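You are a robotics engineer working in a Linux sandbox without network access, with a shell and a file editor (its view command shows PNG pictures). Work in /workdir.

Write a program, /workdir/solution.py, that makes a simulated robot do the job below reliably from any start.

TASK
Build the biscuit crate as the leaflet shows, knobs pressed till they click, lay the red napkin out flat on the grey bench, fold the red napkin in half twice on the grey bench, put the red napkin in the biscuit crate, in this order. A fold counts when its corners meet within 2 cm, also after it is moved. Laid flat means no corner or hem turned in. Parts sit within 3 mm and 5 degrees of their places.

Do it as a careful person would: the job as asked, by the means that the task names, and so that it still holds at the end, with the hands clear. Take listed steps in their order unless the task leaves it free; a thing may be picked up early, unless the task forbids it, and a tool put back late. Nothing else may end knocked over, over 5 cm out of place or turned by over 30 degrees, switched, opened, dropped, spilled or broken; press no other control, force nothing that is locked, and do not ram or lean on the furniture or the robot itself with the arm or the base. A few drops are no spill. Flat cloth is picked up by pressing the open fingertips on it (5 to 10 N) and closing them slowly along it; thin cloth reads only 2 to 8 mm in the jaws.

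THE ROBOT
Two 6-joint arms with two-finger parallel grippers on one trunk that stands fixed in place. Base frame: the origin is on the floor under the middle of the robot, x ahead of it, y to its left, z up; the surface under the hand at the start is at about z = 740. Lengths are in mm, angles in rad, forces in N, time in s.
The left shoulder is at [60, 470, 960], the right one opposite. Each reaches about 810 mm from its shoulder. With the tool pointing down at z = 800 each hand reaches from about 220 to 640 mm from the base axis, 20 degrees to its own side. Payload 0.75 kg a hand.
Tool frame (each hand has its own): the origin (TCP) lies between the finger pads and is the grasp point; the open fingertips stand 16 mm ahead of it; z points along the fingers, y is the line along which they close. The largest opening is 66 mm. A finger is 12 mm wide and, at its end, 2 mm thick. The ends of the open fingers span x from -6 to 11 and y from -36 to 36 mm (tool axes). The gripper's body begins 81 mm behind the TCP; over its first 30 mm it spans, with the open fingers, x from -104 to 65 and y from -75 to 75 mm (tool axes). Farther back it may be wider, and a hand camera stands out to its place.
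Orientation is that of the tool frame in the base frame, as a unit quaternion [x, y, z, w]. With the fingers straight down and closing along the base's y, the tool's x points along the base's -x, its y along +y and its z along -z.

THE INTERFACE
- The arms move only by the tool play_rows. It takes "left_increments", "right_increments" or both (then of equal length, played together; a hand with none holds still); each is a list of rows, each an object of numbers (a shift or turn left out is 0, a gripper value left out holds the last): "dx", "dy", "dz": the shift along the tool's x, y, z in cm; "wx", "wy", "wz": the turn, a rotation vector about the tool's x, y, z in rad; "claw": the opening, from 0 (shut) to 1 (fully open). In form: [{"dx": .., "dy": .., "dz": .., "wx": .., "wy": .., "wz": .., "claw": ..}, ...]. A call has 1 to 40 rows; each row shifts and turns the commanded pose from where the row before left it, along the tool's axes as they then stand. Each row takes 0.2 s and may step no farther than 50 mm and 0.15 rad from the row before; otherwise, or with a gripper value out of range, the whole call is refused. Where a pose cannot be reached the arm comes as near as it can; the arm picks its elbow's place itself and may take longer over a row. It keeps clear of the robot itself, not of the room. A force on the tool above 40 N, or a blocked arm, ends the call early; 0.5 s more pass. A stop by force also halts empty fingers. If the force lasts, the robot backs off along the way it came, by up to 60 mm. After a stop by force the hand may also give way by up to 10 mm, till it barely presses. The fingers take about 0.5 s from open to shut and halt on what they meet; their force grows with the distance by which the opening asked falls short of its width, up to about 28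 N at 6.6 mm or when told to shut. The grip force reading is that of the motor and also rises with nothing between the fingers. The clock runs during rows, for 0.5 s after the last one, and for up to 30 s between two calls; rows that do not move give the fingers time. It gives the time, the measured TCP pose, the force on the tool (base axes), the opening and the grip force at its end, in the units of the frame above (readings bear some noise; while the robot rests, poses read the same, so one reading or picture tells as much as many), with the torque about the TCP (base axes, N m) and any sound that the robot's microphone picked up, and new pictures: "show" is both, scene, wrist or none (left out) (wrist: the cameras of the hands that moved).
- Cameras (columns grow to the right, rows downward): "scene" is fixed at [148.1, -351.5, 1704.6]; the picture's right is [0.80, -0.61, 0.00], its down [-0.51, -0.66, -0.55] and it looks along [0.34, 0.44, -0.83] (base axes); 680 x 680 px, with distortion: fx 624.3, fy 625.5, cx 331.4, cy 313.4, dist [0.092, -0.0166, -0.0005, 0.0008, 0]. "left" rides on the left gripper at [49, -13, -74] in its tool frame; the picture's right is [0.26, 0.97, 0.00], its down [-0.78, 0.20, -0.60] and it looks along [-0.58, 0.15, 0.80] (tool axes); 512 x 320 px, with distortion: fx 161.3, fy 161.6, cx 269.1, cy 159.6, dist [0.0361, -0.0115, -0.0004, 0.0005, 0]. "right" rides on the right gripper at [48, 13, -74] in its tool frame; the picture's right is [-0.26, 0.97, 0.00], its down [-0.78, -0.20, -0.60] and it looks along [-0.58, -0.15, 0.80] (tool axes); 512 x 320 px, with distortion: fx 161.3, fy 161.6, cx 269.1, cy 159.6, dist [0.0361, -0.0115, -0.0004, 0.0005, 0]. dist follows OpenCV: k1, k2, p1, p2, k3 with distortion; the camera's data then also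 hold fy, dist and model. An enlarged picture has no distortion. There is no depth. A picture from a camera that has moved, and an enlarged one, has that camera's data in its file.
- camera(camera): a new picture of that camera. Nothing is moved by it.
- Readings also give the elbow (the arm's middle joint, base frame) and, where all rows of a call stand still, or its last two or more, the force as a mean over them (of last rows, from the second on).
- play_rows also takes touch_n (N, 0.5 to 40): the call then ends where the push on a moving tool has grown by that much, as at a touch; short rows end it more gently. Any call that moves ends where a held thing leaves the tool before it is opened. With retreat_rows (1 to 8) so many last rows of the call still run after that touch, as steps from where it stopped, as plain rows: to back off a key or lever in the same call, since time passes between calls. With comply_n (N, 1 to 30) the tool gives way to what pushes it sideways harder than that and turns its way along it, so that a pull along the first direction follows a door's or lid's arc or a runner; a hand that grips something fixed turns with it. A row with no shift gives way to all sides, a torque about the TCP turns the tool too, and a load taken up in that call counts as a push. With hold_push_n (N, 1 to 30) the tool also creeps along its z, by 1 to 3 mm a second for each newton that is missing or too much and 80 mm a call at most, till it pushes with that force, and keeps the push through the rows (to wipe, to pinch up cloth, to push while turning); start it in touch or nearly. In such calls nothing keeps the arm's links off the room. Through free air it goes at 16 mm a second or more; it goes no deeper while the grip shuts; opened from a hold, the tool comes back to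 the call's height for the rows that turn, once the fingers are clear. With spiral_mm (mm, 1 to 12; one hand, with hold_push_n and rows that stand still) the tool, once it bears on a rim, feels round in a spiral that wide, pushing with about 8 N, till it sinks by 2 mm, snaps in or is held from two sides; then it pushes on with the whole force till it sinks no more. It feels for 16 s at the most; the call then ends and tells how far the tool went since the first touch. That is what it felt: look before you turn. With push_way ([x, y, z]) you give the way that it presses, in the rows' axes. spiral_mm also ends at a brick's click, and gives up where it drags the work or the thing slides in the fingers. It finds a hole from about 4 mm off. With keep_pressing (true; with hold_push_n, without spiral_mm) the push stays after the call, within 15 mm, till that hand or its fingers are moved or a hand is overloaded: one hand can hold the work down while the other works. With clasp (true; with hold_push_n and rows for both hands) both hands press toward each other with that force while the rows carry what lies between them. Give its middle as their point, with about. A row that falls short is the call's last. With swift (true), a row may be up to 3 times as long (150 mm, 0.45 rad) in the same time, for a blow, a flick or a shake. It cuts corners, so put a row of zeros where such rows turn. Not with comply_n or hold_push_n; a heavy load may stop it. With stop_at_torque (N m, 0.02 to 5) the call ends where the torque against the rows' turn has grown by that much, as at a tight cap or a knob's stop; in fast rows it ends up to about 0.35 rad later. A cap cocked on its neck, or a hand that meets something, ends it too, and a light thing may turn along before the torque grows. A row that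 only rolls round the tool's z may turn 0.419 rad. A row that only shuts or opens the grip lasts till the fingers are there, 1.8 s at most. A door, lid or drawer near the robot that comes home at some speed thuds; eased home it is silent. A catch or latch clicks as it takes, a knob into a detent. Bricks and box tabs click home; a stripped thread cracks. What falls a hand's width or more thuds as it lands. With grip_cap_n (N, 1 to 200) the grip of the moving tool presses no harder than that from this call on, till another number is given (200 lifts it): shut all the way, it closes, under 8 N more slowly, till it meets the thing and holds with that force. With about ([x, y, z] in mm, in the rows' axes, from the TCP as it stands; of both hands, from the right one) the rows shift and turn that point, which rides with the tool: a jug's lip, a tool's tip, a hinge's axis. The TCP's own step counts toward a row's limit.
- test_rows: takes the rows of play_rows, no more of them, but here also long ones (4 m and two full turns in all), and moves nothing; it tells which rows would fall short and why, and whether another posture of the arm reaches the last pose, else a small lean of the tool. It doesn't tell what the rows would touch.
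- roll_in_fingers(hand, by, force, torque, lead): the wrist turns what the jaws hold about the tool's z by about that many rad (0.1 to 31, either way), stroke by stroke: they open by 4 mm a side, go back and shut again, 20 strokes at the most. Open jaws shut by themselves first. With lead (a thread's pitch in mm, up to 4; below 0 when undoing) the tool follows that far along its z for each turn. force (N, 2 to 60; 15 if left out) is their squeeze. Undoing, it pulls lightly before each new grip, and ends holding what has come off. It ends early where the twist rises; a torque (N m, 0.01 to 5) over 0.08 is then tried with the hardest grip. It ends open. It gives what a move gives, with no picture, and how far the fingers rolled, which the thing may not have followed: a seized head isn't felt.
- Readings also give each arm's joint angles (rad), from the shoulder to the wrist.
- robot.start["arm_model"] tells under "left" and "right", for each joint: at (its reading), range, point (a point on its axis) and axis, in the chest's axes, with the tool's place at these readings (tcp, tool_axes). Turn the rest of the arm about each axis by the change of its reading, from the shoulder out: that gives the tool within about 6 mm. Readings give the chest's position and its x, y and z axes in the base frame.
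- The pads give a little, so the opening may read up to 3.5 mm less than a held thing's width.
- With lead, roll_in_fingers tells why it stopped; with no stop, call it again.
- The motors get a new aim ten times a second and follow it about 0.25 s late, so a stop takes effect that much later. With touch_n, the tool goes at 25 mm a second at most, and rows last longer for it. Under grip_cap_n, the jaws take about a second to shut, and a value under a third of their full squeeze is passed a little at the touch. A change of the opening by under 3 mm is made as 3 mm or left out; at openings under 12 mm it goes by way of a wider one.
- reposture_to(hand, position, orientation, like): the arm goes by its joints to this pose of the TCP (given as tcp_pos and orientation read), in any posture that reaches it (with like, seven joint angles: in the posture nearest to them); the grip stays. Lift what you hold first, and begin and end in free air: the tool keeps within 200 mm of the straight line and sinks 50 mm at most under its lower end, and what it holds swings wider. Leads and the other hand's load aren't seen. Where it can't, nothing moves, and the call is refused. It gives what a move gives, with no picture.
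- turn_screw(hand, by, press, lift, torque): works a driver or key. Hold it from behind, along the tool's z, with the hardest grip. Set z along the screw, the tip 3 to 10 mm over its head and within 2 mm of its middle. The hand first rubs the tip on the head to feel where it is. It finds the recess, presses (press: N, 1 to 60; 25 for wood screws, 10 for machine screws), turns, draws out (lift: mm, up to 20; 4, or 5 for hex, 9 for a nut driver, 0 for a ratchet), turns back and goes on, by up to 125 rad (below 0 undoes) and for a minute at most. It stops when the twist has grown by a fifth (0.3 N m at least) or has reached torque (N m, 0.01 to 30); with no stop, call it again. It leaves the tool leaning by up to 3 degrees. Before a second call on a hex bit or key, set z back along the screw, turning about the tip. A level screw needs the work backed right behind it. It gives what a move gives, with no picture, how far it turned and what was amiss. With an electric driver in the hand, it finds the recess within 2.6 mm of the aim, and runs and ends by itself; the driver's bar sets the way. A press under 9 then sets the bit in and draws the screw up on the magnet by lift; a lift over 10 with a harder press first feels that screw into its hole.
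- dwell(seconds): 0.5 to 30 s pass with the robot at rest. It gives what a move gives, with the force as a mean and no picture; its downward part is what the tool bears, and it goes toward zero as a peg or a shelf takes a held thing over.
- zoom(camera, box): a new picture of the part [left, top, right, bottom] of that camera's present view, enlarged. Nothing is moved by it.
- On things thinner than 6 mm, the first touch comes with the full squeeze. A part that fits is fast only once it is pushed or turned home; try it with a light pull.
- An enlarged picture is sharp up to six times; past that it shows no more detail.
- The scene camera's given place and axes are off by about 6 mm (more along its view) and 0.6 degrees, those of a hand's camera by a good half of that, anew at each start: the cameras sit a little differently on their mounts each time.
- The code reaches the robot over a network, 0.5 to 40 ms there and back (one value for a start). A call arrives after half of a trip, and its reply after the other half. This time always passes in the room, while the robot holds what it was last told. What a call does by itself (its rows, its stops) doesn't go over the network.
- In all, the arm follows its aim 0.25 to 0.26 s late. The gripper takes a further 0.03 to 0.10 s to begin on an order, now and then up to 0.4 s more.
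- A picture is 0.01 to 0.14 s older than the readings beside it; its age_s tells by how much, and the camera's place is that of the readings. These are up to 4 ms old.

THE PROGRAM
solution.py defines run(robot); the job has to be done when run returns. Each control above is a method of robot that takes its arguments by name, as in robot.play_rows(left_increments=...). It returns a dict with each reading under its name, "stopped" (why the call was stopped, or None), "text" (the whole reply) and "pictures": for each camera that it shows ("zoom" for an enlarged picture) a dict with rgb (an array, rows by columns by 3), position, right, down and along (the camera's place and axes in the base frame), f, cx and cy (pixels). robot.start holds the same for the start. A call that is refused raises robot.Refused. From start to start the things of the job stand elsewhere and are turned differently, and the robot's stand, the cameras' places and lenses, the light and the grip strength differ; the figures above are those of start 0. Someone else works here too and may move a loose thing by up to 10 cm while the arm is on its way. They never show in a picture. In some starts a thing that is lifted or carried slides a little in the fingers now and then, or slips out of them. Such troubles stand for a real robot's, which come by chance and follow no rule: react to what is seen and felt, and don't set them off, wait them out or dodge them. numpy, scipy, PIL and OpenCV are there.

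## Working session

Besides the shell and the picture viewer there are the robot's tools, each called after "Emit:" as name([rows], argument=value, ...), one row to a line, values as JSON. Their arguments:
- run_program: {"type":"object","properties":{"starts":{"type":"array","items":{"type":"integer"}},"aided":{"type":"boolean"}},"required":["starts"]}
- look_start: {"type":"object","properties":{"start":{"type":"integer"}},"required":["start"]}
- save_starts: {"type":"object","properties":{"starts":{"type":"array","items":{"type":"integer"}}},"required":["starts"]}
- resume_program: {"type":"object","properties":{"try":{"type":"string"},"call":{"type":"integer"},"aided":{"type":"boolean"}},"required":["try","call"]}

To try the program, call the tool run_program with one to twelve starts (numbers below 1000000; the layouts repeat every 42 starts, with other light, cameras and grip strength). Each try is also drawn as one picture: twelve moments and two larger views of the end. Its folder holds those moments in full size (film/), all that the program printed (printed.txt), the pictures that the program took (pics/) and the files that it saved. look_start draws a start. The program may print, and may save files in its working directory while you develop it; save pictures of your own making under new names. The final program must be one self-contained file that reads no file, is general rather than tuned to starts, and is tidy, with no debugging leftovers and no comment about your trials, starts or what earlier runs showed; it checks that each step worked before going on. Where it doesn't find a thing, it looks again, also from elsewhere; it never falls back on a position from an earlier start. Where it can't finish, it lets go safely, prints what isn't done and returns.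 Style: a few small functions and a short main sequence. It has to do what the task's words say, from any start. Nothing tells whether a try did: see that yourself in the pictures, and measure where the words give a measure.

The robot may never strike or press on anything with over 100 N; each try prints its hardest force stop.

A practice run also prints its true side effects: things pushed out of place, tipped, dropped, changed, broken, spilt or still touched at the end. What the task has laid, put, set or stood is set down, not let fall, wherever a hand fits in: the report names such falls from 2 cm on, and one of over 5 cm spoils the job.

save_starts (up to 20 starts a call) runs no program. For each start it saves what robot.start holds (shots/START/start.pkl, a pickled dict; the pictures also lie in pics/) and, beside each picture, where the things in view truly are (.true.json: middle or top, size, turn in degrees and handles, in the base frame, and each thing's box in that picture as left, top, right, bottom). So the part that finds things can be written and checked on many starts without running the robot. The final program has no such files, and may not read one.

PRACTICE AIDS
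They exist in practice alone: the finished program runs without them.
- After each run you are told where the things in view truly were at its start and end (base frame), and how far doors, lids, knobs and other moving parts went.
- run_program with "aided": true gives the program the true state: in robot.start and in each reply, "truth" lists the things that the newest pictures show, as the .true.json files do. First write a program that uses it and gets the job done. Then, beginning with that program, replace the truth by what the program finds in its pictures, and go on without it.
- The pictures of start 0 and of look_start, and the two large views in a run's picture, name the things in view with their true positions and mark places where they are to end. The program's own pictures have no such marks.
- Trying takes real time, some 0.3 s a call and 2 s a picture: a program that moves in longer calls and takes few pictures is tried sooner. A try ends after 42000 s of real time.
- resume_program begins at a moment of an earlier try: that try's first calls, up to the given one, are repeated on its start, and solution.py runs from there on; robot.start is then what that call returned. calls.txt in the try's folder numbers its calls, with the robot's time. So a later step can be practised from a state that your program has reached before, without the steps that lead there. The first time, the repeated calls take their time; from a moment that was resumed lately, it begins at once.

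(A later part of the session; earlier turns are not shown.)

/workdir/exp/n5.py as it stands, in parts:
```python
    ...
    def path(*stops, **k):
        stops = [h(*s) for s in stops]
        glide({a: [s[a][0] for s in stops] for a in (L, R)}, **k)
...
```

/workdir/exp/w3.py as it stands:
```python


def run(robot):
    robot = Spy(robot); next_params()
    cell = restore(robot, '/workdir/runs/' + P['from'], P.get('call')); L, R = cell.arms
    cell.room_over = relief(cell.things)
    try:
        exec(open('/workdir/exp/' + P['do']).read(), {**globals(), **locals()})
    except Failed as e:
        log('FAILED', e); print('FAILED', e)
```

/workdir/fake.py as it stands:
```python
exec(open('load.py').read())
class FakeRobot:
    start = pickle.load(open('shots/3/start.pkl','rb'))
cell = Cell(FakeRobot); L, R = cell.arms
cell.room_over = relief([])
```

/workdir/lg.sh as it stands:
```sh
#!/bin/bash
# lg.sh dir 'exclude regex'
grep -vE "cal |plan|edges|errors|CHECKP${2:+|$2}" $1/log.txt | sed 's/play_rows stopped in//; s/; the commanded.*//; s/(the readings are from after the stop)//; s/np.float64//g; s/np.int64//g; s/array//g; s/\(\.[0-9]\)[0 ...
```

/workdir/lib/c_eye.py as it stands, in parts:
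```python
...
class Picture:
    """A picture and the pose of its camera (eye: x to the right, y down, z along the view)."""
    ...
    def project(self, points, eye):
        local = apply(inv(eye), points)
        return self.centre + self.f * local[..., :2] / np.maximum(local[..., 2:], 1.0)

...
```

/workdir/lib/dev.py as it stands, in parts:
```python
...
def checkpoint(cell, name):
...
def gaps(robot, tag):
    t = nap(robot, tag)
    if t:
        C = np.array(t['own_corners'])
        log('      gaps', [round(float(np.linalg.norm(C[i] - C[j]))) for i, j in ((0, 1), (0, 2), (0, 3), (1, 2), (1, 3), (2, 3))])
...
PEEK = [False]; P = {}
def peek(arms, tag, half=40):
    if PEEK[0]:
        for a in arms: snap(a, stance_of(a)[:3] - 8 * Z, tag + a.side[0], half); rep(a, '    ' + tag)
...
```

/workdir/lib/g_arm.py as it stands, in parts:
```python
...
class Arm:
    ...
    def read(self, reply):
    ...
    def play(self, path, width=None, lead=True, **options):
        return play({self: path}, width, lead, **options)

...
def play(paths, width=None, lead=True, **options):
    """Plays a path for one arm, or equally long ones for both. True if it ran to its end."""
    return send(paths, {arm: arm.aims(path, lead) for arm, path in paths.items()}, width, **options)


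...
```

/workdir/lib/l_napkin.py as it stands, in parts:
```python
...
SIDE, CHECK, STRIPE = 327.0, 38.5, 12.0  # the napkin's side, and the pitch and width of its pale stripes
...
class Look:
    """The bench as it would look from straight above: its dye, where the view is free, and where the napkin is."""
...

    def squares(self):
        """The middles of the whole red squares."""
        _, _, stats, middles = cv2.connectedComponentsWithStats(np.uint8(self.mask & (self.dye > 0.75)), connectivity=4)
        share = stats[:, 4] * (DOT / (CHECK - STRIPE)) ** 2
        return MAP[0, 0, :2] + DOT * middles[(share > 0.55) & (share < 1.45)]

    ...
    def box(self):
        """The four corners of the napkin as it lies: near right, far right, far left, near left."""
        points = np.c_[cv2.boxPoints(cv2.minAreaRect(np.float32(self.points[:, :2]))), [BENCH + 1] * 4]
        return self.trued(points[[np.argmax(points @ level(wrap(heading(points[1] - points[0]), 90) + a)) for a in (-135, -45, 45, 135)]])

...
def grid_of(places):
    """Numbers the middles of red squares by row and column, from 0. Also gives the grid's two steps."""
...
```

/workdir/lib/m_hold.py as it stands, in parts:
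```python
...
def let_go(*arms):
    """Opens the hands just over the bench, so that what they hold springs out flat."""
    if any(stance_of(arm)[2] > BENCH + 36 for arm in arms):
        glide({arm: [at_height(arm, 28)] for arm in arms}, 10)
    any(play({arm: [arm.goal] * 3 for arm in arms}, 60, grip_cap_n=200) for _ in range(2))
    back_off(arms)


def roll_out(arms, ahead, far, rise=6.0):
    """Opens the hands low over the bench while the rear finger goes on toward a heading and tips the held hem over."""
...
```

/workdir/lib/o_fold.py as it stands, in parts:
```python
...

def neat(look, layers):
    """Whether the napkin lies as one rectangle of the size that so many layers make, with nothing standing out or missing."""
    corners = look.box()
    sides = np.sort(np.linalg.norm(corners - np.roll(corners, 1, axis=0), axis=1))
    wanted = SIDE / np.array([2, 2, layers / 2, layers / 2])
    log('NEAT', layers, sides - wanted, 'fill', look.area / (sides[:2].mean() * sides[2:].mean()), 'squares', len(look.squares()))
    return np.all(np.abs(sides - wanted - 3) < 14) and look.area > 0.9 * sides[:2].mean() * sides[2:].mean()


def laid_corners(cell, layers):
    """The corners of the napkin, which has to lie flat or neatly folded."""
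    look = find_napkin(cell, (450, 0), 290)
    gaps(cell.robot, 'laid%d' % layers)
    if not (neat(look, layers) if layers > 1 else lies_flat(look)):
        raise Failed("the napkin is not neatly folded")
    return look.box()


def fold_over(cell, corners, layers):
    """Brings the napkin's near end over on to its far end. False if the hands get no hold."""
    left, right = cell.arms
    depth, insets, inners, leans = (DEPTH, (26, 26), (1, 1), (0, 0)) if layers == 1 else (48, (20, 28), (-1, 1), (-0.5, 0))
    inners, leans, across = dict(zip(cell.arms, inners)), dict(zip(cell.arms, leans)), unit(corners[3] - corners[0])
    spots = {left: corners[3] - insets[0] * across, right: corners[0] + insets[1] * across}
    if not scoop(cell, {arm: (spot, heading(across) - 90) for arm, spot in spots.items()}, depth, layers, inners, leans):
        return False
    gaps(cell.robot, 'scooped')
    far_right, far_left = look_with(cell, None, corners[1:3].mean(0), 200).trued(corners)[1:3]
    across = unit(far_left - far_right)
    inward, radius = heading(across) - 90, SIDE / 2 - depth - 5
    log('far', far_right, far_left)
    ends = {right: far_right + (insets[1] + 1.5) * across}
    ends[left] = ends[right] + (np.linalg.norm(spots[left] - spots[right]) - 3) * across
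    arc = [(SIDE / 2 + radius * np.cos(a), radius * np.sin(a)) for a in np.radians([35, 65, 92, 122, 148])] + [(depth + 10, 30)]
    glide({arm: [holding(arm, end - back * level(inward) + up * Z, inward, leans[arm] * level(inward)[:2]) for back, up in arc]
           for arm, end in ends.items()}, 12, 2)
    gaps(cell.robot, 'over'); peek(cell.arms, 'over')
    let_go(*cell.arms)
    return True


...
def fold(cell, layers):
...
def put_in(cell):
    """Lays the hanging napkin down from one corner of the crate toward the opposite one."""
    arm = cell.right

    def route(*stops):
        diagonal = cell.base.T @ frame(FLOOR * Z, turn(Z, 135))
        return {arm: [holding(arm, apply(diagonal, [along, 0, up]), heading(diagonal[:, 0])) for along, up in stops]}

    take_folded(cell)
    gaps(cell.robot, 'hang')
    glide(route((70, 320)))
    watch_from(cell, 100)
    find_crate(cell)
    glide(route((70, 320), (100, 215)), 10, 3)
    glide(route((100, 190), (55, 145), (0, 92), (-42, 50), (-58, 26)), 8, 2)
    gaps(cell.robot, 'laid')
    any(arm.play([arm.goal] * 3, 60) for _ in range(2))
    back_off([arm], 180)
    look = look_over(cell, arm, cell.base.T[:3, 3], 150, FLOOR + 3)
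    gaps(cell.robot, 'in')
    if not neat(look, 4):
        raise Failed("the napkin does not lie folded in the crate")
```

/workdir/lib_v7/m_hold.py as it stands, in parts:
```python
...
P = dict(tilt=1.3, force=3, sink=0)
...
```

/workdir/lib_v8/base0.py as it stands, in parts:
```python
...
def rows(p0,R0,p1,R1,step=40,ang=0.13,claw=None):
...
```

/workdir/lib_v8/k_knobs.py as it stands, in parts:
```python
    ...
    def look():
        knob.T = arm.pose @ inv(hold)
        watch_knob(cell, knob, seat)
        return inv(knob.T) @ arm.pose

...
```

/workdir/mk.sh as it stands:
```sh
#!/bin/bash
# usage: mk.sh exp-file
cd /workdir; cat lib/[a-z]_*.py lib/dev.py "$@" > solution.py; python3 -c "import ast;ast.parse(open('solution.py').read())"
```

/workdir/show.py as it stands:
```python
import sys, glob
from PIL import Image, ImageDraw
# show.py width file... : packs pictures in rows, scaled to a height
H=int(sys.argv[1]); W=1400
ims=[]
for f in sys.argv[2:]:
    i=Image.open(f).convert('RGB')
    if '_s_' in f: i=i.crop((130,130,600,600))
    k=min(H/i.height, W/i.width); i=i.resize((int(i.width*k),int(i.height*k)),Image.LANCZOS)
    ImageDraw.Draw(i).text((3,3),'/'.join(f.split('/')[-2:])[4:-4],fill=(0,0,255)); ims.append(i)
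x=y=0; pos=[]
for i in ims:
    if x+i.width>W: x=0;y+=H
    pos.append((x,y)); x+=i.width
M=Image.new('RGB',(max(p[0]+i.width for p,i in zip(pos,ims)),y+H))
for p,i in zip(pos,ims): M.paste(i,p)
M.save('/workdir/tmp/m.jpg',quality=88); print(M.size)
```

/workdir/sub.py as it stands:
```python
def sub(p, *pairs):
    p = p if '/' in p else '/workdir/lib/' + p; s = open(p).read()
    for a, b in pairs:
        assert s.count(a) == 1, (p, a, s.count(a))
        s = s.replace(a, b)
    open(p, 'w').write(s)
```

View /workdir/tmp/m.jpg

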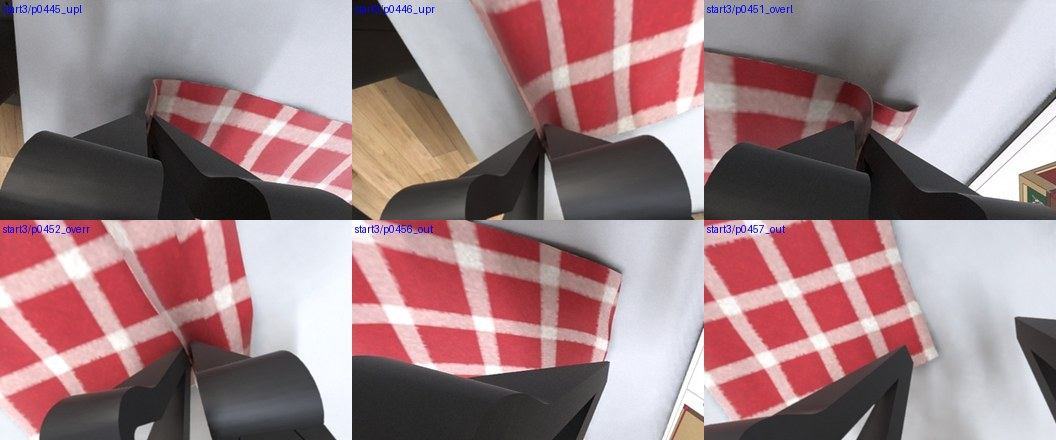

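```bash
cd /workdir && python3 - <<'E'
from sub import sub
sub('lib/o_fold.py',("+ [(depth + 10, 30)]","+ [(depth + 18, 22 + layers), (depth + 6, 7 + layers)]"),
 ("    gaps(cell.robot, 'over'); peek(cell.arms, 'over')\n    let_go(*cell.arms)\n","    gaps(cell.robot, 'over'); peek(cell.arms, 'over')\n    roll_out(cell.arms, inward, P.get('push', 0.67) * depth)\n    gaps(cell.robot, 'out')\n"),
 ("    gaps(cell.robot, 'laid')\n    any(arm.play([arm.goal] * 3, 60) for _ in range(2))\n","    gaps(cell.robot, 'laid'); peek([arm], 'laid', 90)\n    any(arm.play([arm.goal] * 3, 60) for _ in range(2))\n"))
E
cat > exp/x_f2.py <<'E'
PEEK[0] = True
fold(cell, 2); checkpoint(cell, 'folded')
put_in(cell)
E
tail -1 runs/089_start3/calls.txt; echo '[{"from":"089_start3/scooped.pkl","call":457,"do":"x_f2.py"}]' > tmp/params.json; ./mk.sh exp/w3.py
```

```text
457 778.3 s zoom
```

Emit:
resume_program(try="runs/089_start3", call=457, aided=true)

```text
start 3: the program ran to its end; ended at 789 s after 7 calls; force stops 0; side effects: none; picture: runs/090_start3/film.png
truly, at the start (base frame, mm): crate base middle [493.0, 64.0, 779.0], turned -78.0 degrees; green fir side middle [475.0, 405.0, 773.0], turned 0.0 degrees; red star side middle [475.0, 370.0, 773.0], turned 0.0 degrees; cream arched side middle [475.0, 335.0, 784.0], turned 0.0 degrees; green fir side middle [475.0, 300.0, 773.0], turned 0.0 degrees; handle rail middle [475.0, 486.0, 781.0], turned 0.0 degrees; handle rail middle [475.0, 443.0, 781.0], turned 0.0 degrees; red corner knob middle [303.0, 489.0, 759.0], turned -78.0 degrees; red corner knob middle [277.0, 421.0, 752.0], turned 149.0 degrees; red corner knob middle [320.0, 347.0, 759.0], turned -102.0 degrees; red corner knob middle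 [268.0, 248.0, 750.0], turned -119.0 degrees; red napkin middle [428.0, -245.0, 756.0], its own corners [[388.0, -284.0, 741.0], [329.0, -239.0, 754.0], [415.0, -145.0, 741.0], [532.0, -329.0, 741.0]], 35% lying open; grey bench top [645.0, 30.0, 740.0], turned 90.0 degrees; biscuit crate top [493.0, 64.0, 749.0], turned -78.0 degrees; crate parts board middle [450.0, 390.0, 750.0], turned -90.0 degrees
truly, at the end (base frame, mm): crate base middle [376.0, -410.0, 779.0], turned -95.0 degrees; green fir side middle [475.0, 405.0, 773.0], turned 0.0 degrees; red star side middle [475.0, 370.0, 773.0], turned 0.0 degrees; cream arched side middle [475.0, 335.0, 784.0], turned 0.0 degrees; green fir side middle [475.0, 300.0, 773.0], turned 0.0 degrees; handle rail middle [475.0, 486.0, 781.0], turned 0.0 degrees; handle rail middle [475.0, 443.0, 781.0], turned 0.0 degrees; red corner knob middle [303.0, 489.0, 759.0], turned -78.0 degrees; red corner knob middle [277.0, 421.0, 752.0], turned 149.0 degrees; red corner knob middle [320.0, 347.0, 759.0], turned -102.0 degrees; red corner knob middle [268.0, 248.0, 750.0], turned -119.0 degrees; red napkin middle [529.0, 1.0, 742.0], its own corners [[622.0, 155.0, 741.0], [621.0, 158.0, 744.0], [598.0, -165.0, 744.0], [598.0, -163.0, 743.0]], 50% lying open; grey bench top [645.0, 30.0, 740.0], turned 90.0 degrees; biscuit crate top [376.0, -410.0, 749.0], turned -95.0 degrees; crate parts board middle [450.0, 390.0, 750.0], turned -90.0 degrees
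FAILED the napkin is not neatly folded
```

```bash
cd /workdir; d=$(ls -d runs/*|tail -1); ./lg.sh $d; grep CHECKP $d/log.txt; python3 show.py 220 $(ls $d/[pv]0*.jpg | sort -t/ -k3.2)
```

```text
   0 #0 PARAMS {'from': '089_start3/scooped.pkl', 'call': 457, 'do': 'x_f2.py'}
 789 #464    NAP laid2 [[622, 155, 741], [621, 158, 744], [598, -165, 744], [598, -163, 743]] 0.50 750.00
 789 #464       gaps [4, 321, 319, 324, 322, 2]
 789 #464 NEAT 2 [ 1.1  1.9  6.3 17.3] fill 0.97 squares 32
 789 #464 FAILED the napkin is not neatly folded
(220, 220)
```

View /workdir/tmp/m.jpg

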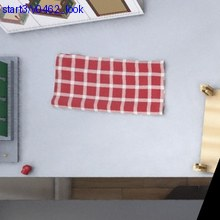

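```bash
cd /workdir && cat tmp/t1.py | head -30; cat > lk.py <<'E'
exec(open('fake.py').read())
def load_look(f, floor=0):
    d = pickle.load(open(f,'rb')); e = d['eye']
    pic = Picture(dict(rgb=d['rgb'], f=d['f'], cx=d['centre'][0], cy=d['centre'][1], right=e[:3,0], down=e[:3,1], along=e[:3,2], position=e[:3,3]), d['white'])
    return Look([], pic, e, floor), d
def top(look, middle, h, n=600, marks=(), floor=0):
    xs = middle[0] + np.linspace(h, -h, n); ys = middle[1] + np.linspace(h, -h, n)
    Pp = np.stack(np.broadcast_arrays(xs[:, None], ys[None, :], 741.+floor), -1)
    im = cv2.remap(look.picture.rgb, (look.picture.project(Pp, look.eye) - 0.5).astype(np.float32), None, cv2.INTER_LINEAR)
    px = lambda p: (int((middle[1] + h - p[1]) * (n - 1) / (2 * h)), int((middle[0] + h - p[0]) * (n - 1) / (2 * h)))
    for pts, col in marks:
        for p in pts: cv2.circle(im, px(p), 3, col, -1 if len(pts) < 70 else 1)
    return im[..., ::-1].copy()
E
cat > tmp/t2.py <<'E'
exec(open('lk.py').read())
l,d=load_look('runs/090_start3/v0462_look.pkl'); print(l.box())
a=top(l,(520,0),200,600,[(l.box(),(0,0,255)),([[622,155],[598,-165]],(0,255,0))])
l,d=load_look('runs/089_start3/v0420_look.pkl'); print(l.box())
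b=top(l,(450,0),200,600,[(l.box(),(0,0,255)),([[620, 156, 747], [291, 166, 747], [282, -165, 747], [597, -151, 762]],(0,255,0))])
cv2.imwrite('tmp/m.jpg',np.hstack([a,b]))
E
python3 tmp/t2.py
```

```text
exec(open('load.py').read())
import sys
ims=[]
for f in sys.argv[1:]:
    d=pickle.load(open(f,'rb')); look=Look([],pic_of(d),d['eye'])
    m=look.points.mean(0); h=200;N=280
    xs=m[0]+np.linspace(h,-h,N); ys=m[1]+np.linspace(h,-h,N)
    P=np.stack(np.broadcast_arrays(xs[:,None],ys[None,:],741.),-1)
    im=cv2.remap(look.picture.rgb,(look.picture.project(P,look.eye)-0.5).astype(np.float32),None,cv2.INTER_LINEAR)
    px=lambda p:(int((m[1]+h-p[1])*N/2/h),int((m[0]+h-p[0])*N/2/h))
    for p,inw,s in look.rim():
        cv2.line(im,px(p),px(p-s*s*25*level(inw)),(0,200,0) if s>0.8 else (255,200,0) if s>0.65 else (0,0,255),2)
    ims.append(im)
while len(ims)%5: ims.append(ims[0]*0)
cv2.imwrite('tmp/m.jpg',np.vstack([np.hstack(ims[i:i+5]) for i in range(0,len(ims),5)])[...,::-1])
[[ 433.12 -162.96  741.  ]
 [ 597.62 -168.14  741.  ]
 [ 624.29  164.13  741.  ]
 [ 459.66  180.35  741.  ]]
[[ 283.68 -167.62  741.  ]
 [ 606.53 -168.16  741.  ]
 [ 625.19  158.73  741.  ]
 [ 293.67  170.53  741.  ]]
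```

View /workdir/tmp/m.jpg

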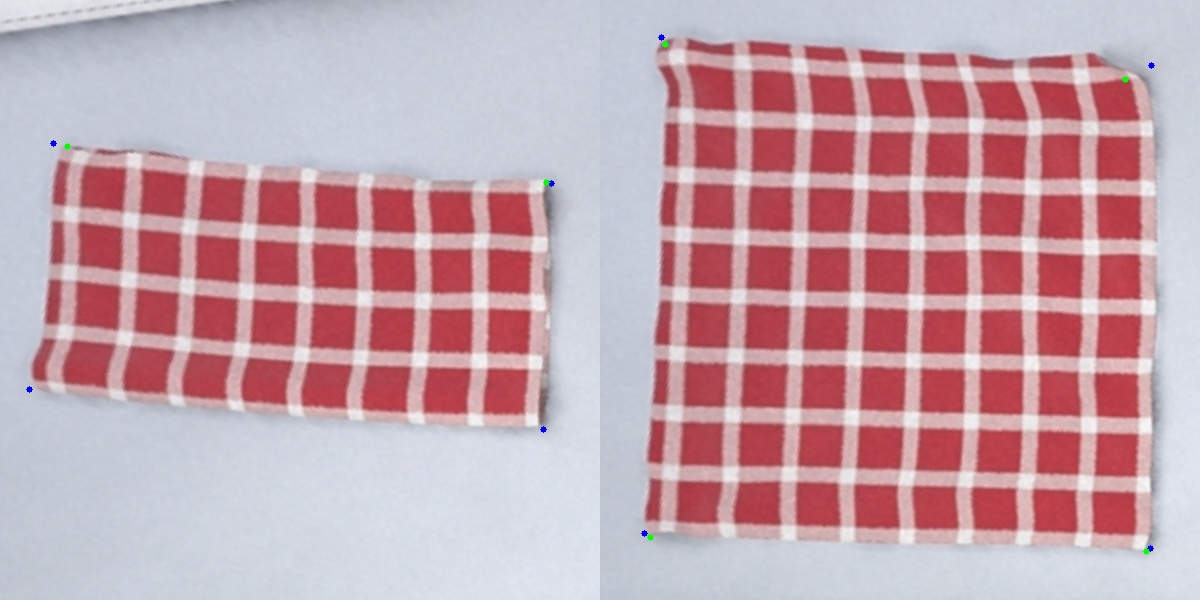

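```bash
cd /workdir && python3 - <<'E'
from sub import sub
sub('lib/l_napkin.py',('''    def squares(self):
        """The middles of the whole red squares."""''','''    def squares(self, least=0.55):
        """The middles of the red squares, of which at least so much is to be seen."""'''),("(share > 0.55)","(share > least)"))
s=open('lib/o_fold.py').read()
a=s.index("def neat"); b=s.index("def laid_corners")
s=s[:a]+'''def neat(look, layers):
    """Whether the napkin lies as one rectangle of the size that so many layers make, with the squares of its top layer in their rows."""
    corners, places = look.box(), look.squares(0.42)
    excess = np.sort(np.linalg.norm(corners - np.roll(corners, 1, axis=0), axis=1)) - SIDE / np.array([2, 2, layers / 2, layers / 2])
    numbers, steps = grid_of(places)
    bends = places - numbers @ steps
    regular = len(np.unique(numbers[np.linalg.norm(bends - np.median(bends, axis=0), axis=1) < 9], axis=0))
    log('NEAT', layers, excess, 'squares', len(places), 'regular', regular, np.sort(np.linalg.norm(bends - np.median(bends, axis=0), axis=1))[-6:])
    return P.get('lenient') or regular >= 64 / layers - 2 and np.all(excess > -12) and np.all(excess < [14, 16, 20, 26])


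'''+s[b:]
open('lib/o_fold.py','w').write(s)
E
cat > tmp/t2.py <<'E'
exec(open('lk.py').read())
log=print
for f,n in (('090_start3/v0462',2),('087_start3/v0448',2),('087_start3/v0464',2),('087_start3/v0497',4),('087_start3/v0510',4),('087_start16/v0426',2),('087_start16/v0442',2),('087_start16/v0469',4)):
    l,d=load_look('runs/%s_look.pkl'%f); print(f, neat(l,n))
E
./mk.sh exp/w3.py; python3 tmp/t2.py; echo '[{"from":"089_start3/scooped.pkl","call":457,"do":"x_f2.py","lenient":1}]' > tmp/params.json
```

```text
NEAT 2 [ 1.09  1.92  6.33 17.34] squares 32 regular 32 [4.05 4.2  4.23 4.35 4.49 5.94]Traceback (most recent call last):
  File "/workdir/tmp/t2.py", line 4, in <module>
    l,d=load_look('runs/%s_look.pkl'%f); print(f, neat(l,n))
                                                  ~~~~^^^^^
  File "/workdir/lib/o_fold.py", line 17, in neat
    return P.get('lenient') or regular >= 64 / layers - 2 and np.all(excess > -12) and np.all(excess < [14, 16, 20, 26])
           ^
NameError: name 'P' is not defined
```

Emit:
resume_program(try="runs/089_start3", call=457, aided=true)

```text
start 3: the program ran to its end; ended at 971 s after 111 calls; force stops 0; side effects: none; picture: runs/091_start3/film.png
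truly, at the start (base frame, mm): crate base middle [493.0, 64.0, 779.0], turned -78.0 degrees; green fir side middle [475.0, 405.0, 773.0], turned 0.0 degrees; red star side middle [475.0, 370.0, 773.0], turned 0.0 degrees; cream arched side middle [475.0, 335.0, 784.0], turned 0.0 degrees; green fir side middle [475.0, 300.0, 773.0], turned 0.0 degrees; handle rail middle [475.0, 486.0, 781.0], turned 0.0 degrees; handle rail middle [475.0, 443.0, 781.0], turned 0.0 degrees; red corner knob middle [303.0, 489.0, 759.0], turned -78.0 degrees; red corner knob middle [277.0, 421.0, 752.0], turned 149.0 degrees; red corner knob middle [320.0, 347.0, 759.0], turned -102.0 degrees; red corner knob middle [268.0, 248.0, 750.0], turned -119.0 degrees; red napkin middle [428.0, -245.0, 756.0], its own corners [[388.0, -284.0, 741.0], [329.0, -239.0, 754.0], [415.0, -145.0, 741.0], [532.0, -329.0, 741.0]], 35% lying open; grey bench top [645.0, 30.0, 740.0], turned 90.0 degrees; biscuit crate top [493.0, 64.0, 749.0], turned -78.0 degrees; crate parts board middle [450.0, 390.0, 750.0], turned -90.0 degrees
truly, at the end (base frame, mm): crate base middle [376.0, -410.0, 779.0], turned -95.0 degrees; green fir side middle [475.0, 405.0, 773.0], turned 0.0 degrees; red star side middle [475.0, 370.0, 773.0], turned 0.0 degrees; cream arched side middle [475.0, 335.0, 784.0], turned 0.0 degrees; green fir side middle [475.0, 300.0, 773.0], turned 0.0 degrees; handle rail middle [475.0, 486.0, 781.0], turned 0.0 degrees; handle rail middle [475.0, 443.0, 781.0], turned 0.0 degrees; red corner knob middle [303.0, 489.0, 759.0], turned -78.0 degrees; red corner knob middle [277.0, 421.0, 752.0], turned 149.0 degrees; red corner knob middle [268.0, 248.0, 750.0], turned -119.0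 degrees; red napkin middle [372.0, -413.0, 754.0], its own corners [[447.0, -494.0, 760.0], [439.0, -483.0, 756.0], [442.0, -487.0, 774.0], [432.0, -473.0, 768.0]], 26% lying open; grey bench top [645.0, 30.0, 740.0], turned 90.0 degrees; biscuit crate top [376.0, -410.0, 749.0], turned -95.0 degrees
```

```bash
cd /workdir; d=$(ls -d runs/*|tail -1); ./lg.sh $d; grep CHECKP $d/log.txt; python3 show.py 220 $(ls $d/[pv]0*.jpg | sort -t/ -k3.2)
```

```text
   0 #0 PARAMS {'from': '089_start3/scooped.pkl', 'call': 457, 'do': 'x_f2.py', 'lenient': 1}
 789 #464    NAP laid2 [[622, 155, 741], [621, 158, 744], [598, -165, 744], [598, -163, 743]] 0.50 750.00
 789 #464       gaps [4, 321, 319, 324, 322, 2]
 789 #464 NEAT 2 [ 1.2  2.1  7.2 17.2] squares 32 regular 32 [4.  4.2 4.3 4.3 4.5 5.9]
 820 #480    NAP laid2 [[628, -60, 741], [631, -59, 744], [301, -73, 745], [304, -74, 744]] 0.51 750.00
 820 #480       gaps [4, 327, 324, 330, 327, 3]
 820 #480 NEAT 2 [ 3.   3.9  9.5 13.5] squares 32 regular 32 [3.8 4.7 4.7 4.8 5.1 5.5]
 841 #492   straddle [4.5 1.3 0.1 2.3] [-2.   1.7  0.1  2.8]
 846 #493    STOP  row 16 (left hand): the held thing left the tool
 847 #494   JAM right 11.20
 854 #496   JAM right 9.60
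 857 #498   JAM right 7.60
 862 #501    STOP  row 5 (right hand): the held thing left the tool
 863 #502   SCOOPED 48 [2.5, 5.8] [2.5, 2.9] [6.6, 0.0]
 863 #503     up l p [316.1  87.1 777.3] err [-0.9  2.4 -5. ] [0.7 0.6 0. ] F [ 2.9 -3.4 -6.4] w 2.50
 863 #504     up r p [328.6 -49.1 776.2] err [-1.1 -1.2 -3.3] [-0.4  0.3  0.2] F [ 0.   0.7 -5.1] w 2.90
 863 #505    NAP scooped [[611, -58, 741], [612, -58, 744], [325, -66, 794], [326, -48, 784]] 0.46 794.00
 863 #505       gaps [3, 291, 288, 291, 289, 21]
 863 #506 far [616.2 -64.1 741. ] [607.6 105.  741. ]
 871 #508    NAP over [[619, -57, 741], [622, -57, 746], [544, -61, 773], [550, -37, 765]] 0.26 775.00
 871 #508       gaps [6, 82, 76, 83, 77, 26]
 871 #509     over l p [550.4  92.4 757.6] err [-0.9  1.5 -1.9] [ 0.2  0.1 -0. ] F [ 1.7 -1.9  6.5] w 2.50
 871 #510     over r p [553.5 -46.1 758.3] err [-1.6  0.2 -4.2] [-0.3  0.3  0.2] F [1.6 2.5 4.4] w 3.00
 874 #513    NAP out [[639, -60, 741], [642, -59, 743], [641, -58, 744], [622, -40, 744]] 0.26 764.00
 874 #513       gaps [4, 4, 26, 2, 28, 26]
 882 #519    NAP laid4 [[639, -60, 741], [642, -59, 743], [641, -58, 744], [622, -40, 744]] 0.26 764.00
 882 #519       gaps [4, 4, 26, 2, 28, 26]
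 882 #519 NEAT 4 [ 0.3  4.2  6.1 11.1] squares 15 regular 14 [ 2.2  2.6  2.6  3.2  7.6 10.9]
 906 #532    NAP laid4 [[480, -143, 741], [483, -144, 744], [482, -142, 745], [467, -120, 744]] 0.26 763.00
 906 #532       gaps [4, 5, 27, 2, 29, 27]
 906 #532 NEAT 4 [1.8 3.9 7.8 8.8] squares 15 regular 14 [ 1.7  2.7  3.1  3.4  6.2 10.9]
 923 #541   straddle [-2.1  2.7 -0.   3.5]
 926 #542   JAM right 10.90
 929 #544   JAM right 10.70
 933 #546   JAM right 7.30
 938 #549    STOP  row 6 (right hand): the held thing left the tool
 939 #550   SCOOPED 54 [7.3] [3.0] [23.7]
 939 #551     up r p [ 465.7 -105.5  776.7] err [ 0.8 -1.6 -2.9] [-0.3  0.1 -0.1] F [ 1.1  1.1 -5.2] w 3.00
 939 #552    NAP scooped [[464, -109, 784], [464, -106, 774], [460, -109, 791], [466, -104, 777]] 0.24 791.00
 939 #552       gaps [10, 8, 9, 18, 4, 16]
 946 #555    NAP hang [[398, -8, 1069], [402, -3, 1062], [392, -10, 1075], [403, -2, 1065]] 0.11 1075.00
 946 #555       gaps [9, 9, 9, 18, 3, 17]
 954 #558 crate 0 0.82 [ 5.2 -3.8  0.2]
 966 #561    NAP laid [[421, -459, 797], [421, -457, 788], [416, -460, 804], [422, -454, 790]] 0.24 804.00
 966 #561       gaps [9, 9, 9, 17, 4, 16]
 966 #562     laid r p [ 421.8 -455.8  789.1] err [ 0.3 -0.1 -0.9] [-0.3 -0.1 -0.1] F [-8.3  1.   3.2] w 3.00
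 971 #568    NAP in [[447, -494, 760], [439, -483, 756], [442, -487, 774], [432, -473, 768]] 0.26 776.00
 971 #568       gaps [14, 16, 27, 19, 17, 18]
 971 #568 NEAT 4 [ 7.2 19.6 25.8 28.6] squares 17 regular 15 [2.5 3.9 7.6 8.7 9.3 9.9]
 874 #513 CHECKPOINT folded
(1276, 880)
```

View /workdir/tmp/m.jpg

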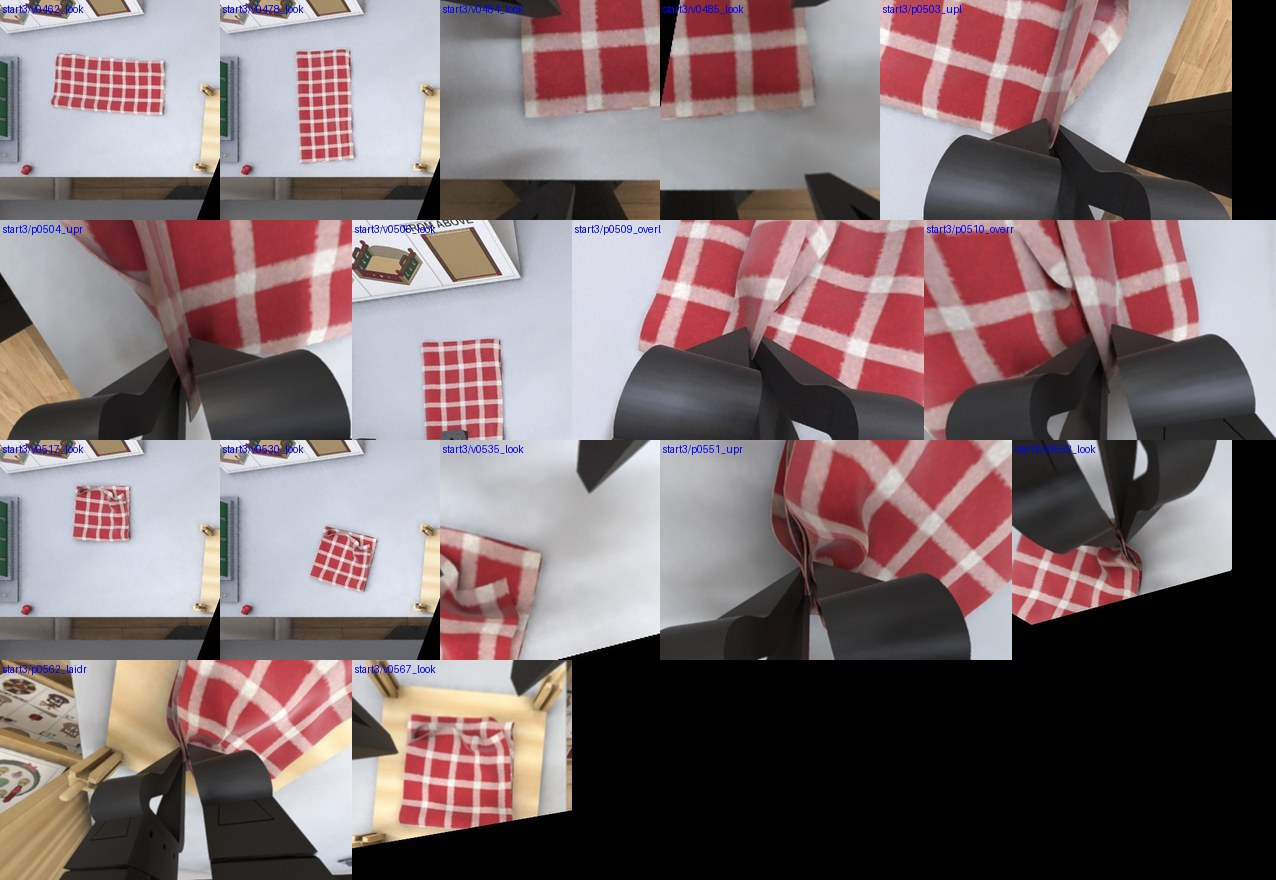

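```bash
cd /workdir && python3 -c "
import cv2,numpy as np,json
a=cv2.imread('shots/3/pics/000_scene.png') if __import__('os').path.exists('shots/3/pics/000_scene.png') else None
import glob; print(glob.glob('shots/3/*')+glob.glob('shots/3/pics/*'))
" ; ls runs/091_start3/film | head -3; python3 show.py 560 shots/3/pics/*scene.png runs/091_start3/film/$(ls runs/091_start3/film | sed -n 5p)
```

```text
['shots/3/start.pkl', 'shots/3/pics', 'shots/3/pics/000_scene.png', 'shots/3/pics/000_left.json', 'shots/3/pics/000_left.png', 'shots/3/pics/000_scene.json', 'shots/3/pics/000_scene.true.json', 'shots/3/pics/000_right.true.json', 'shots/3/pics/000_right.png', 'shots/3/pics/000_left.true.json', 'shots/3/pics/000_right.json']
00_778s.png
01_789s.png
02_821s.png
(896, 1120)
```

View /workdir/tmp/m.jpg

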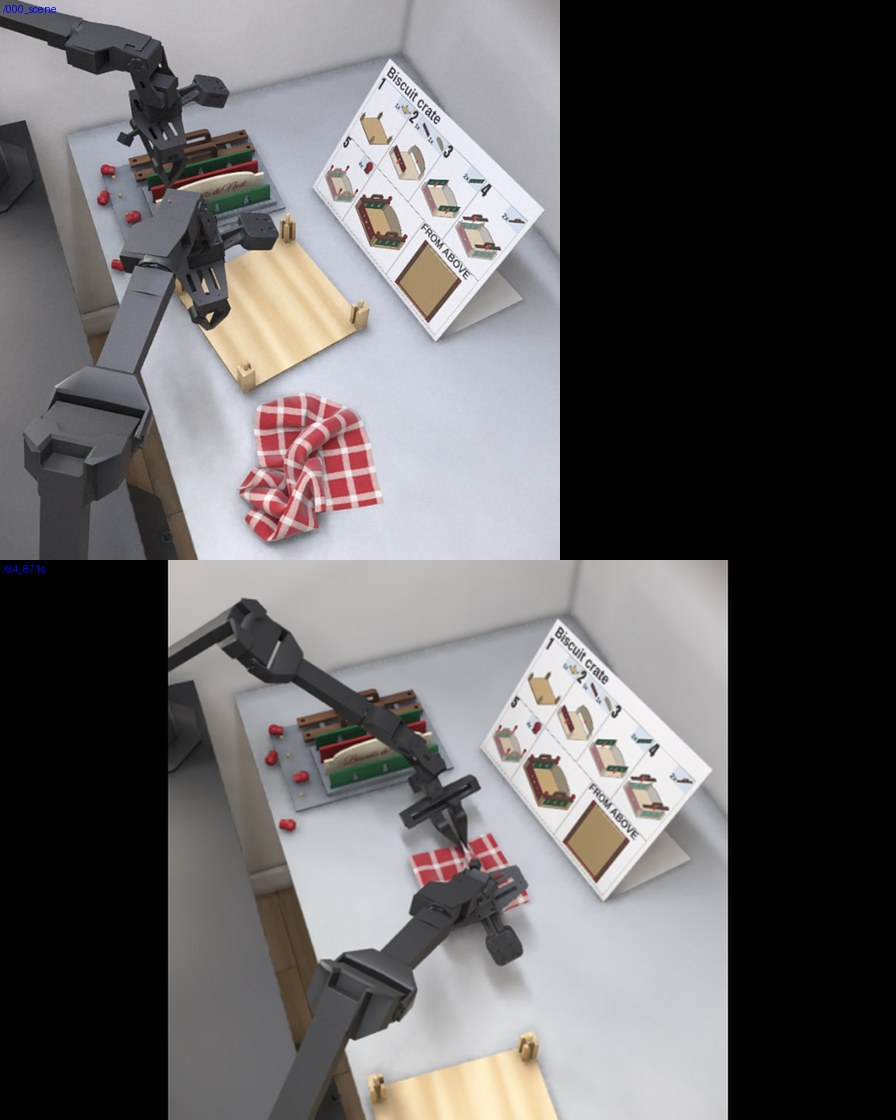

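```bash
cd /workdir && ls && wc -l lib/*.py && cat mk.sh lg.sh && cat lib/a_geom.py lib/c_eye.py
```

```text
exp
exp0.py
fake.py
last.sh
lastn.sh
lg.sh
lib
lib_v1
lib_v2
lib_v3
lib_v4
lib_v5
lib_v6
lib_v7
lib_v8
lk.py
load.py
mk.sh
montage.py
pics
runs
shots
show.py
solution.py
start0
sub.py
t1.py
t10.py
t11.py
t12.py
t13.py
t14.py
t15.py
t16.py
t17.py
t18.py
t19.py
t2.py
t20.py
t21.py
t22.py
t23.py
t24.py
t25.py
t3.py
t4.py
t5.py
t6.py
t7.py
t8.py
t9.py
tmp
    80 lib/a_geom.py
    38 lib/base0.py
    83 lib/c_eye.py
    65 lib/d_shape.py
   105 lib/dev.py
   178 lib/e_fit.py
    35 lib/f_parts.py
   237 lib/g_arm.py
    96 lib/h_cell.py
    30 lib/i_find.py
   209 lib/j_crate.py
   298 lib/k_knobs.py
   184 lib/l_napkin.py
   240 lib/m_hold.py
   212 lib/n_flat.py
   111 lib/o_fold.py
  2201 total
#!/bin/bash
# usage: mk.sh exp-file
cd /workdir; cat lib/[a-z]_*.py lib/dev.py "$@" > solution.py; python3 -c "import ast;ast.parse(open('solution.py').read())"
#!/bin/bash
# lg.sh dir 'exclude regex'
grep -vE "cal |plan|edges|errors|CHECKP${2:+|$2}" $1/log.txt | sed 's/play_rows stopped in//; s/; the commanded.*//; s/(the readings are from after the stop)//; s/np.float64//g; s/np.int64//g; s/array//g; s/\(\.[0-9]\)[0-9]\{4,\}/\1/g' | cut -c1-160
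import itertools

import cv2
import numpy as np
from scipy import ndimage
from scipy.linalg import block_diag
from scipy.optimize import least_squares
from scipy.spatial import ConvexHull
from scipy.spatial.transform import Rotation

BENCH = 740.0          # height of the bench top
TIP = 16.0             # the fingertips stand this far ahead of the TCP
OPENING = 66.0
X, Y, Z = np.eye(3)


class Failed(Exception):
    """A step did not work."""


# ---------------------------------------------------------------- geometry

def unit(v):
    v = np.asarray(v, float)
    return v / (np.linalg.norm(v, axis=-1, keepdims=True) + 1e-12)


def rotation(vector):
    return cv2.Rodrigues(np.asarray(vector, float))[0]


def turn(axis, degrees):
    return rotation(unit(axis) * np.radians(degrees))


def frame(p=(0, 0, 0), R=None):
    T = np.eye(4)
    T[:3, 3] = p
    if R is not None:
        T[:3, :3] = R
    return T


def inv(T):
    return frame(-T[:3, :3].T @ T[:3, 3], T[:3, :3].T)


def apply(T, points):
    return np.asarray(points, float) @ T[:3, :3].T + T[:3, 3]


def shifted(T, by):
    return frame(T[:3, 3] + by, T[:3, :3])


def nudged(T, step):
    """T shifted by step[:3] and turned about its own origin by step[3:], both in base axes."""
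    return frame(T[:3, 3] + step[:3], rotation(step[3:]) @ T[:3, :3])


def gap(A, B):
    """The step with which nudged() takes A to B."""
    return np.r_[B[:3, 3] - A[:3, 3], Rotation.from_matrix(B[:3, :3] @ A[:3, :3].T).as_rotvec()]


def heading(v):
    return float(np.degrees(np.arctan2(v[1], v[0])))


def wrap(degrees, period=360.0):
    return (degrees + period / 2) % period - period / 2


def level(degrees):
    return turn(Z, degrees)[:, 0]


def pointing_down(yaw=0.0, lean=0.0, toward=0.0):
    """Tool axes with the fingers down, turned by yaw, then leaning so that they point toward a heading."""
    return turn(np.cross(level(toward), Z), lean) @ turn(Z, yaw) @ np.diag([-1.0, 1.0, -1.0])


# ---------------------------------------------------------------- cameras

def ramp(values, low, high):
    return np.clip((values - low) / (high - low), 0, 1)


class Picture:
    """A picture and the pose of its camera (eye: x to the right, y down, z along the view)."""

    def __init__(self, data, white=(1.0, 1.0, 1.0)):
        self.rgb, self.white = np.asarray(data["rgb"]), white
        self.f, self.centre = float(data["f"]), np.array([data["cx"], data["cy"]], float)
        axes = np.column_stack([data["right"], data["down"], data["along"]])
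        self.eye = frame(data["position"], Rotation.from_matrix(axes).as_matrix())
        self.size = np.array(self.rgb.shape[1::-1])
        self.smooth = cv2.GaussianBlur(self.rgb.astype(np.float32), (0, 0), 0.8)
        logs = np.log(self.smooth / np.float32(white) + 4)
        self.redness, self.warmth = logs[..., 0] - logs[..., 1], logs[..., 0] - logs[..., 2]
        self.known = {}

    def likeness(self, colour):
        """For each pixel, from 0 to 1, how much it looks like a part of this colour."""
        if colour not in self.known:
            red, warm, light = self.redness, self.warmth, self.smooth.max(2)
            self.known[colour] = {
                "red": lambda: ramp(red, 0.35, 0.6) * ramp(warm - red, 0.35, 0.2),
                "pink": lambda: ramp(red, 0.06, 0.14) * ramp(warm - red, 0.3, 0.2),
                "green": lambda: ramp(-red, 0.12, 0.3),
                "wood": lambda: ramp(warm, 0.12, 0.28) * ramp(red, 0.45, 0.33) * ramp(red, -0.05, 0.0),
                "cream": lambda: ramp(warm, 0.04, 0.12) * ramp(warm, 0.5, 0.32) * ramp(red, 0.17, 0.09) * ramp(red, -0.1, -0.04),
                "brown": lambda: ramp(red, 0.17, 0.28) * ramp(red, 0.75, 0.6) * ramp(warm - red, 0.03, 0.1),
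                "robot": lambda: ramp(light, 70, 45) * ramp(np.abs(warm) + np.abs(red), 0.3, 0.15),
            }[colour]().astype(np.float32)
        return self.known[colour]

    def project(self, points, eye):
        local = apply(inv(eye), points)
        return self.centre + self.f * local[..., :2] / np.maximum(local[..., 2:], 1.0)

    def rays(self, pixels, eye):
        flat = (np.asarray(pixels, float) - self.centre) / self.f
        return unit(np.concatenate([flat, np.ones_like(flat[..., :1])], -1)) @ eye[:3, :3].T

    def on_level(self, pixels, eye, height):
        """Where the rays through the pixels meet a level plane."""
        rays = self.rays(pixels, eye)
        return eye[:3, 3] + rays * ((height - eye[2, 3]) / np.minimum(rays[..., 2:], -1e-3))

    def bench_colour(self):
        """The colour cast: the commonest hue on the grey bench."""
        grid = np.mgrid[:self.size[0]:4, :self.size[1]:4].reshape(2, -1).T
        colours = self.smooth[grid[:, 1], grid[:, 0]]
        on_bench = np.all(np.abs(self.on_level(grid, self.eye, BENCH)[:, :2] - [620, 50]) < [360, 520], axis=1)
        casts = (colours / (colours[:, 1:2] + 1))[on_bench & (colours.min(1) > 60) & (colours.max(1) < 250)]
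        alike = np.abs(casts[::7, None] - casts).max(2) < 0.04
        return np.median(casts[alike[alike.sum(1).argmax()]], axis=0)


class Camera:
    """One of the three cameras; it takes enlarged pictures, which have no distortion."""

    def __init__(self, robot, name):
        data = robot.start["pictures"][name]
        self.robot, self.name, self.dist = robot, name, data.get("dist", [0, 0])
        self.first = Picture(data)
        self.white = self.first.bench_colour()

    def shoot(self, box=None):
        box = (0, 0, *self.first.size) if box is None else box
        return Picture(self.robot.zoom(camera=self.name, box=[int(v) for v in box])["pictures"]["zoom"], self.white)

    def box_round(self, points, eye, margin=0.15):
        """The box in the camera's view, of the view's own shape, that holds the points."""
        local, size = apply(inv(eye), points), self.first.size
        flat = local[:, :2] / np.maximum(local[:, 2:], 1.0)
        r2 = np.minimum((flat ** 2).sum(1, keepdims=True), 4)
        pixels = self.first.centre + self.first.f * flat * (1 + self.dist[0] * r2 + self.dist[1] * r2 ** 2)
        pixels = np.clip(pixels, 0, size)
        half = np.clip((np.ptp(pixels, axis=0) / size).max() * (1 + 2 * margin), 1 / 6.5, 1) * size / 2
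        middle = np.clip((pixels.min(0) + pixels.max(0)) / 2, half, size - half)
        return np.r_[middle - half, middle + half].round()
```

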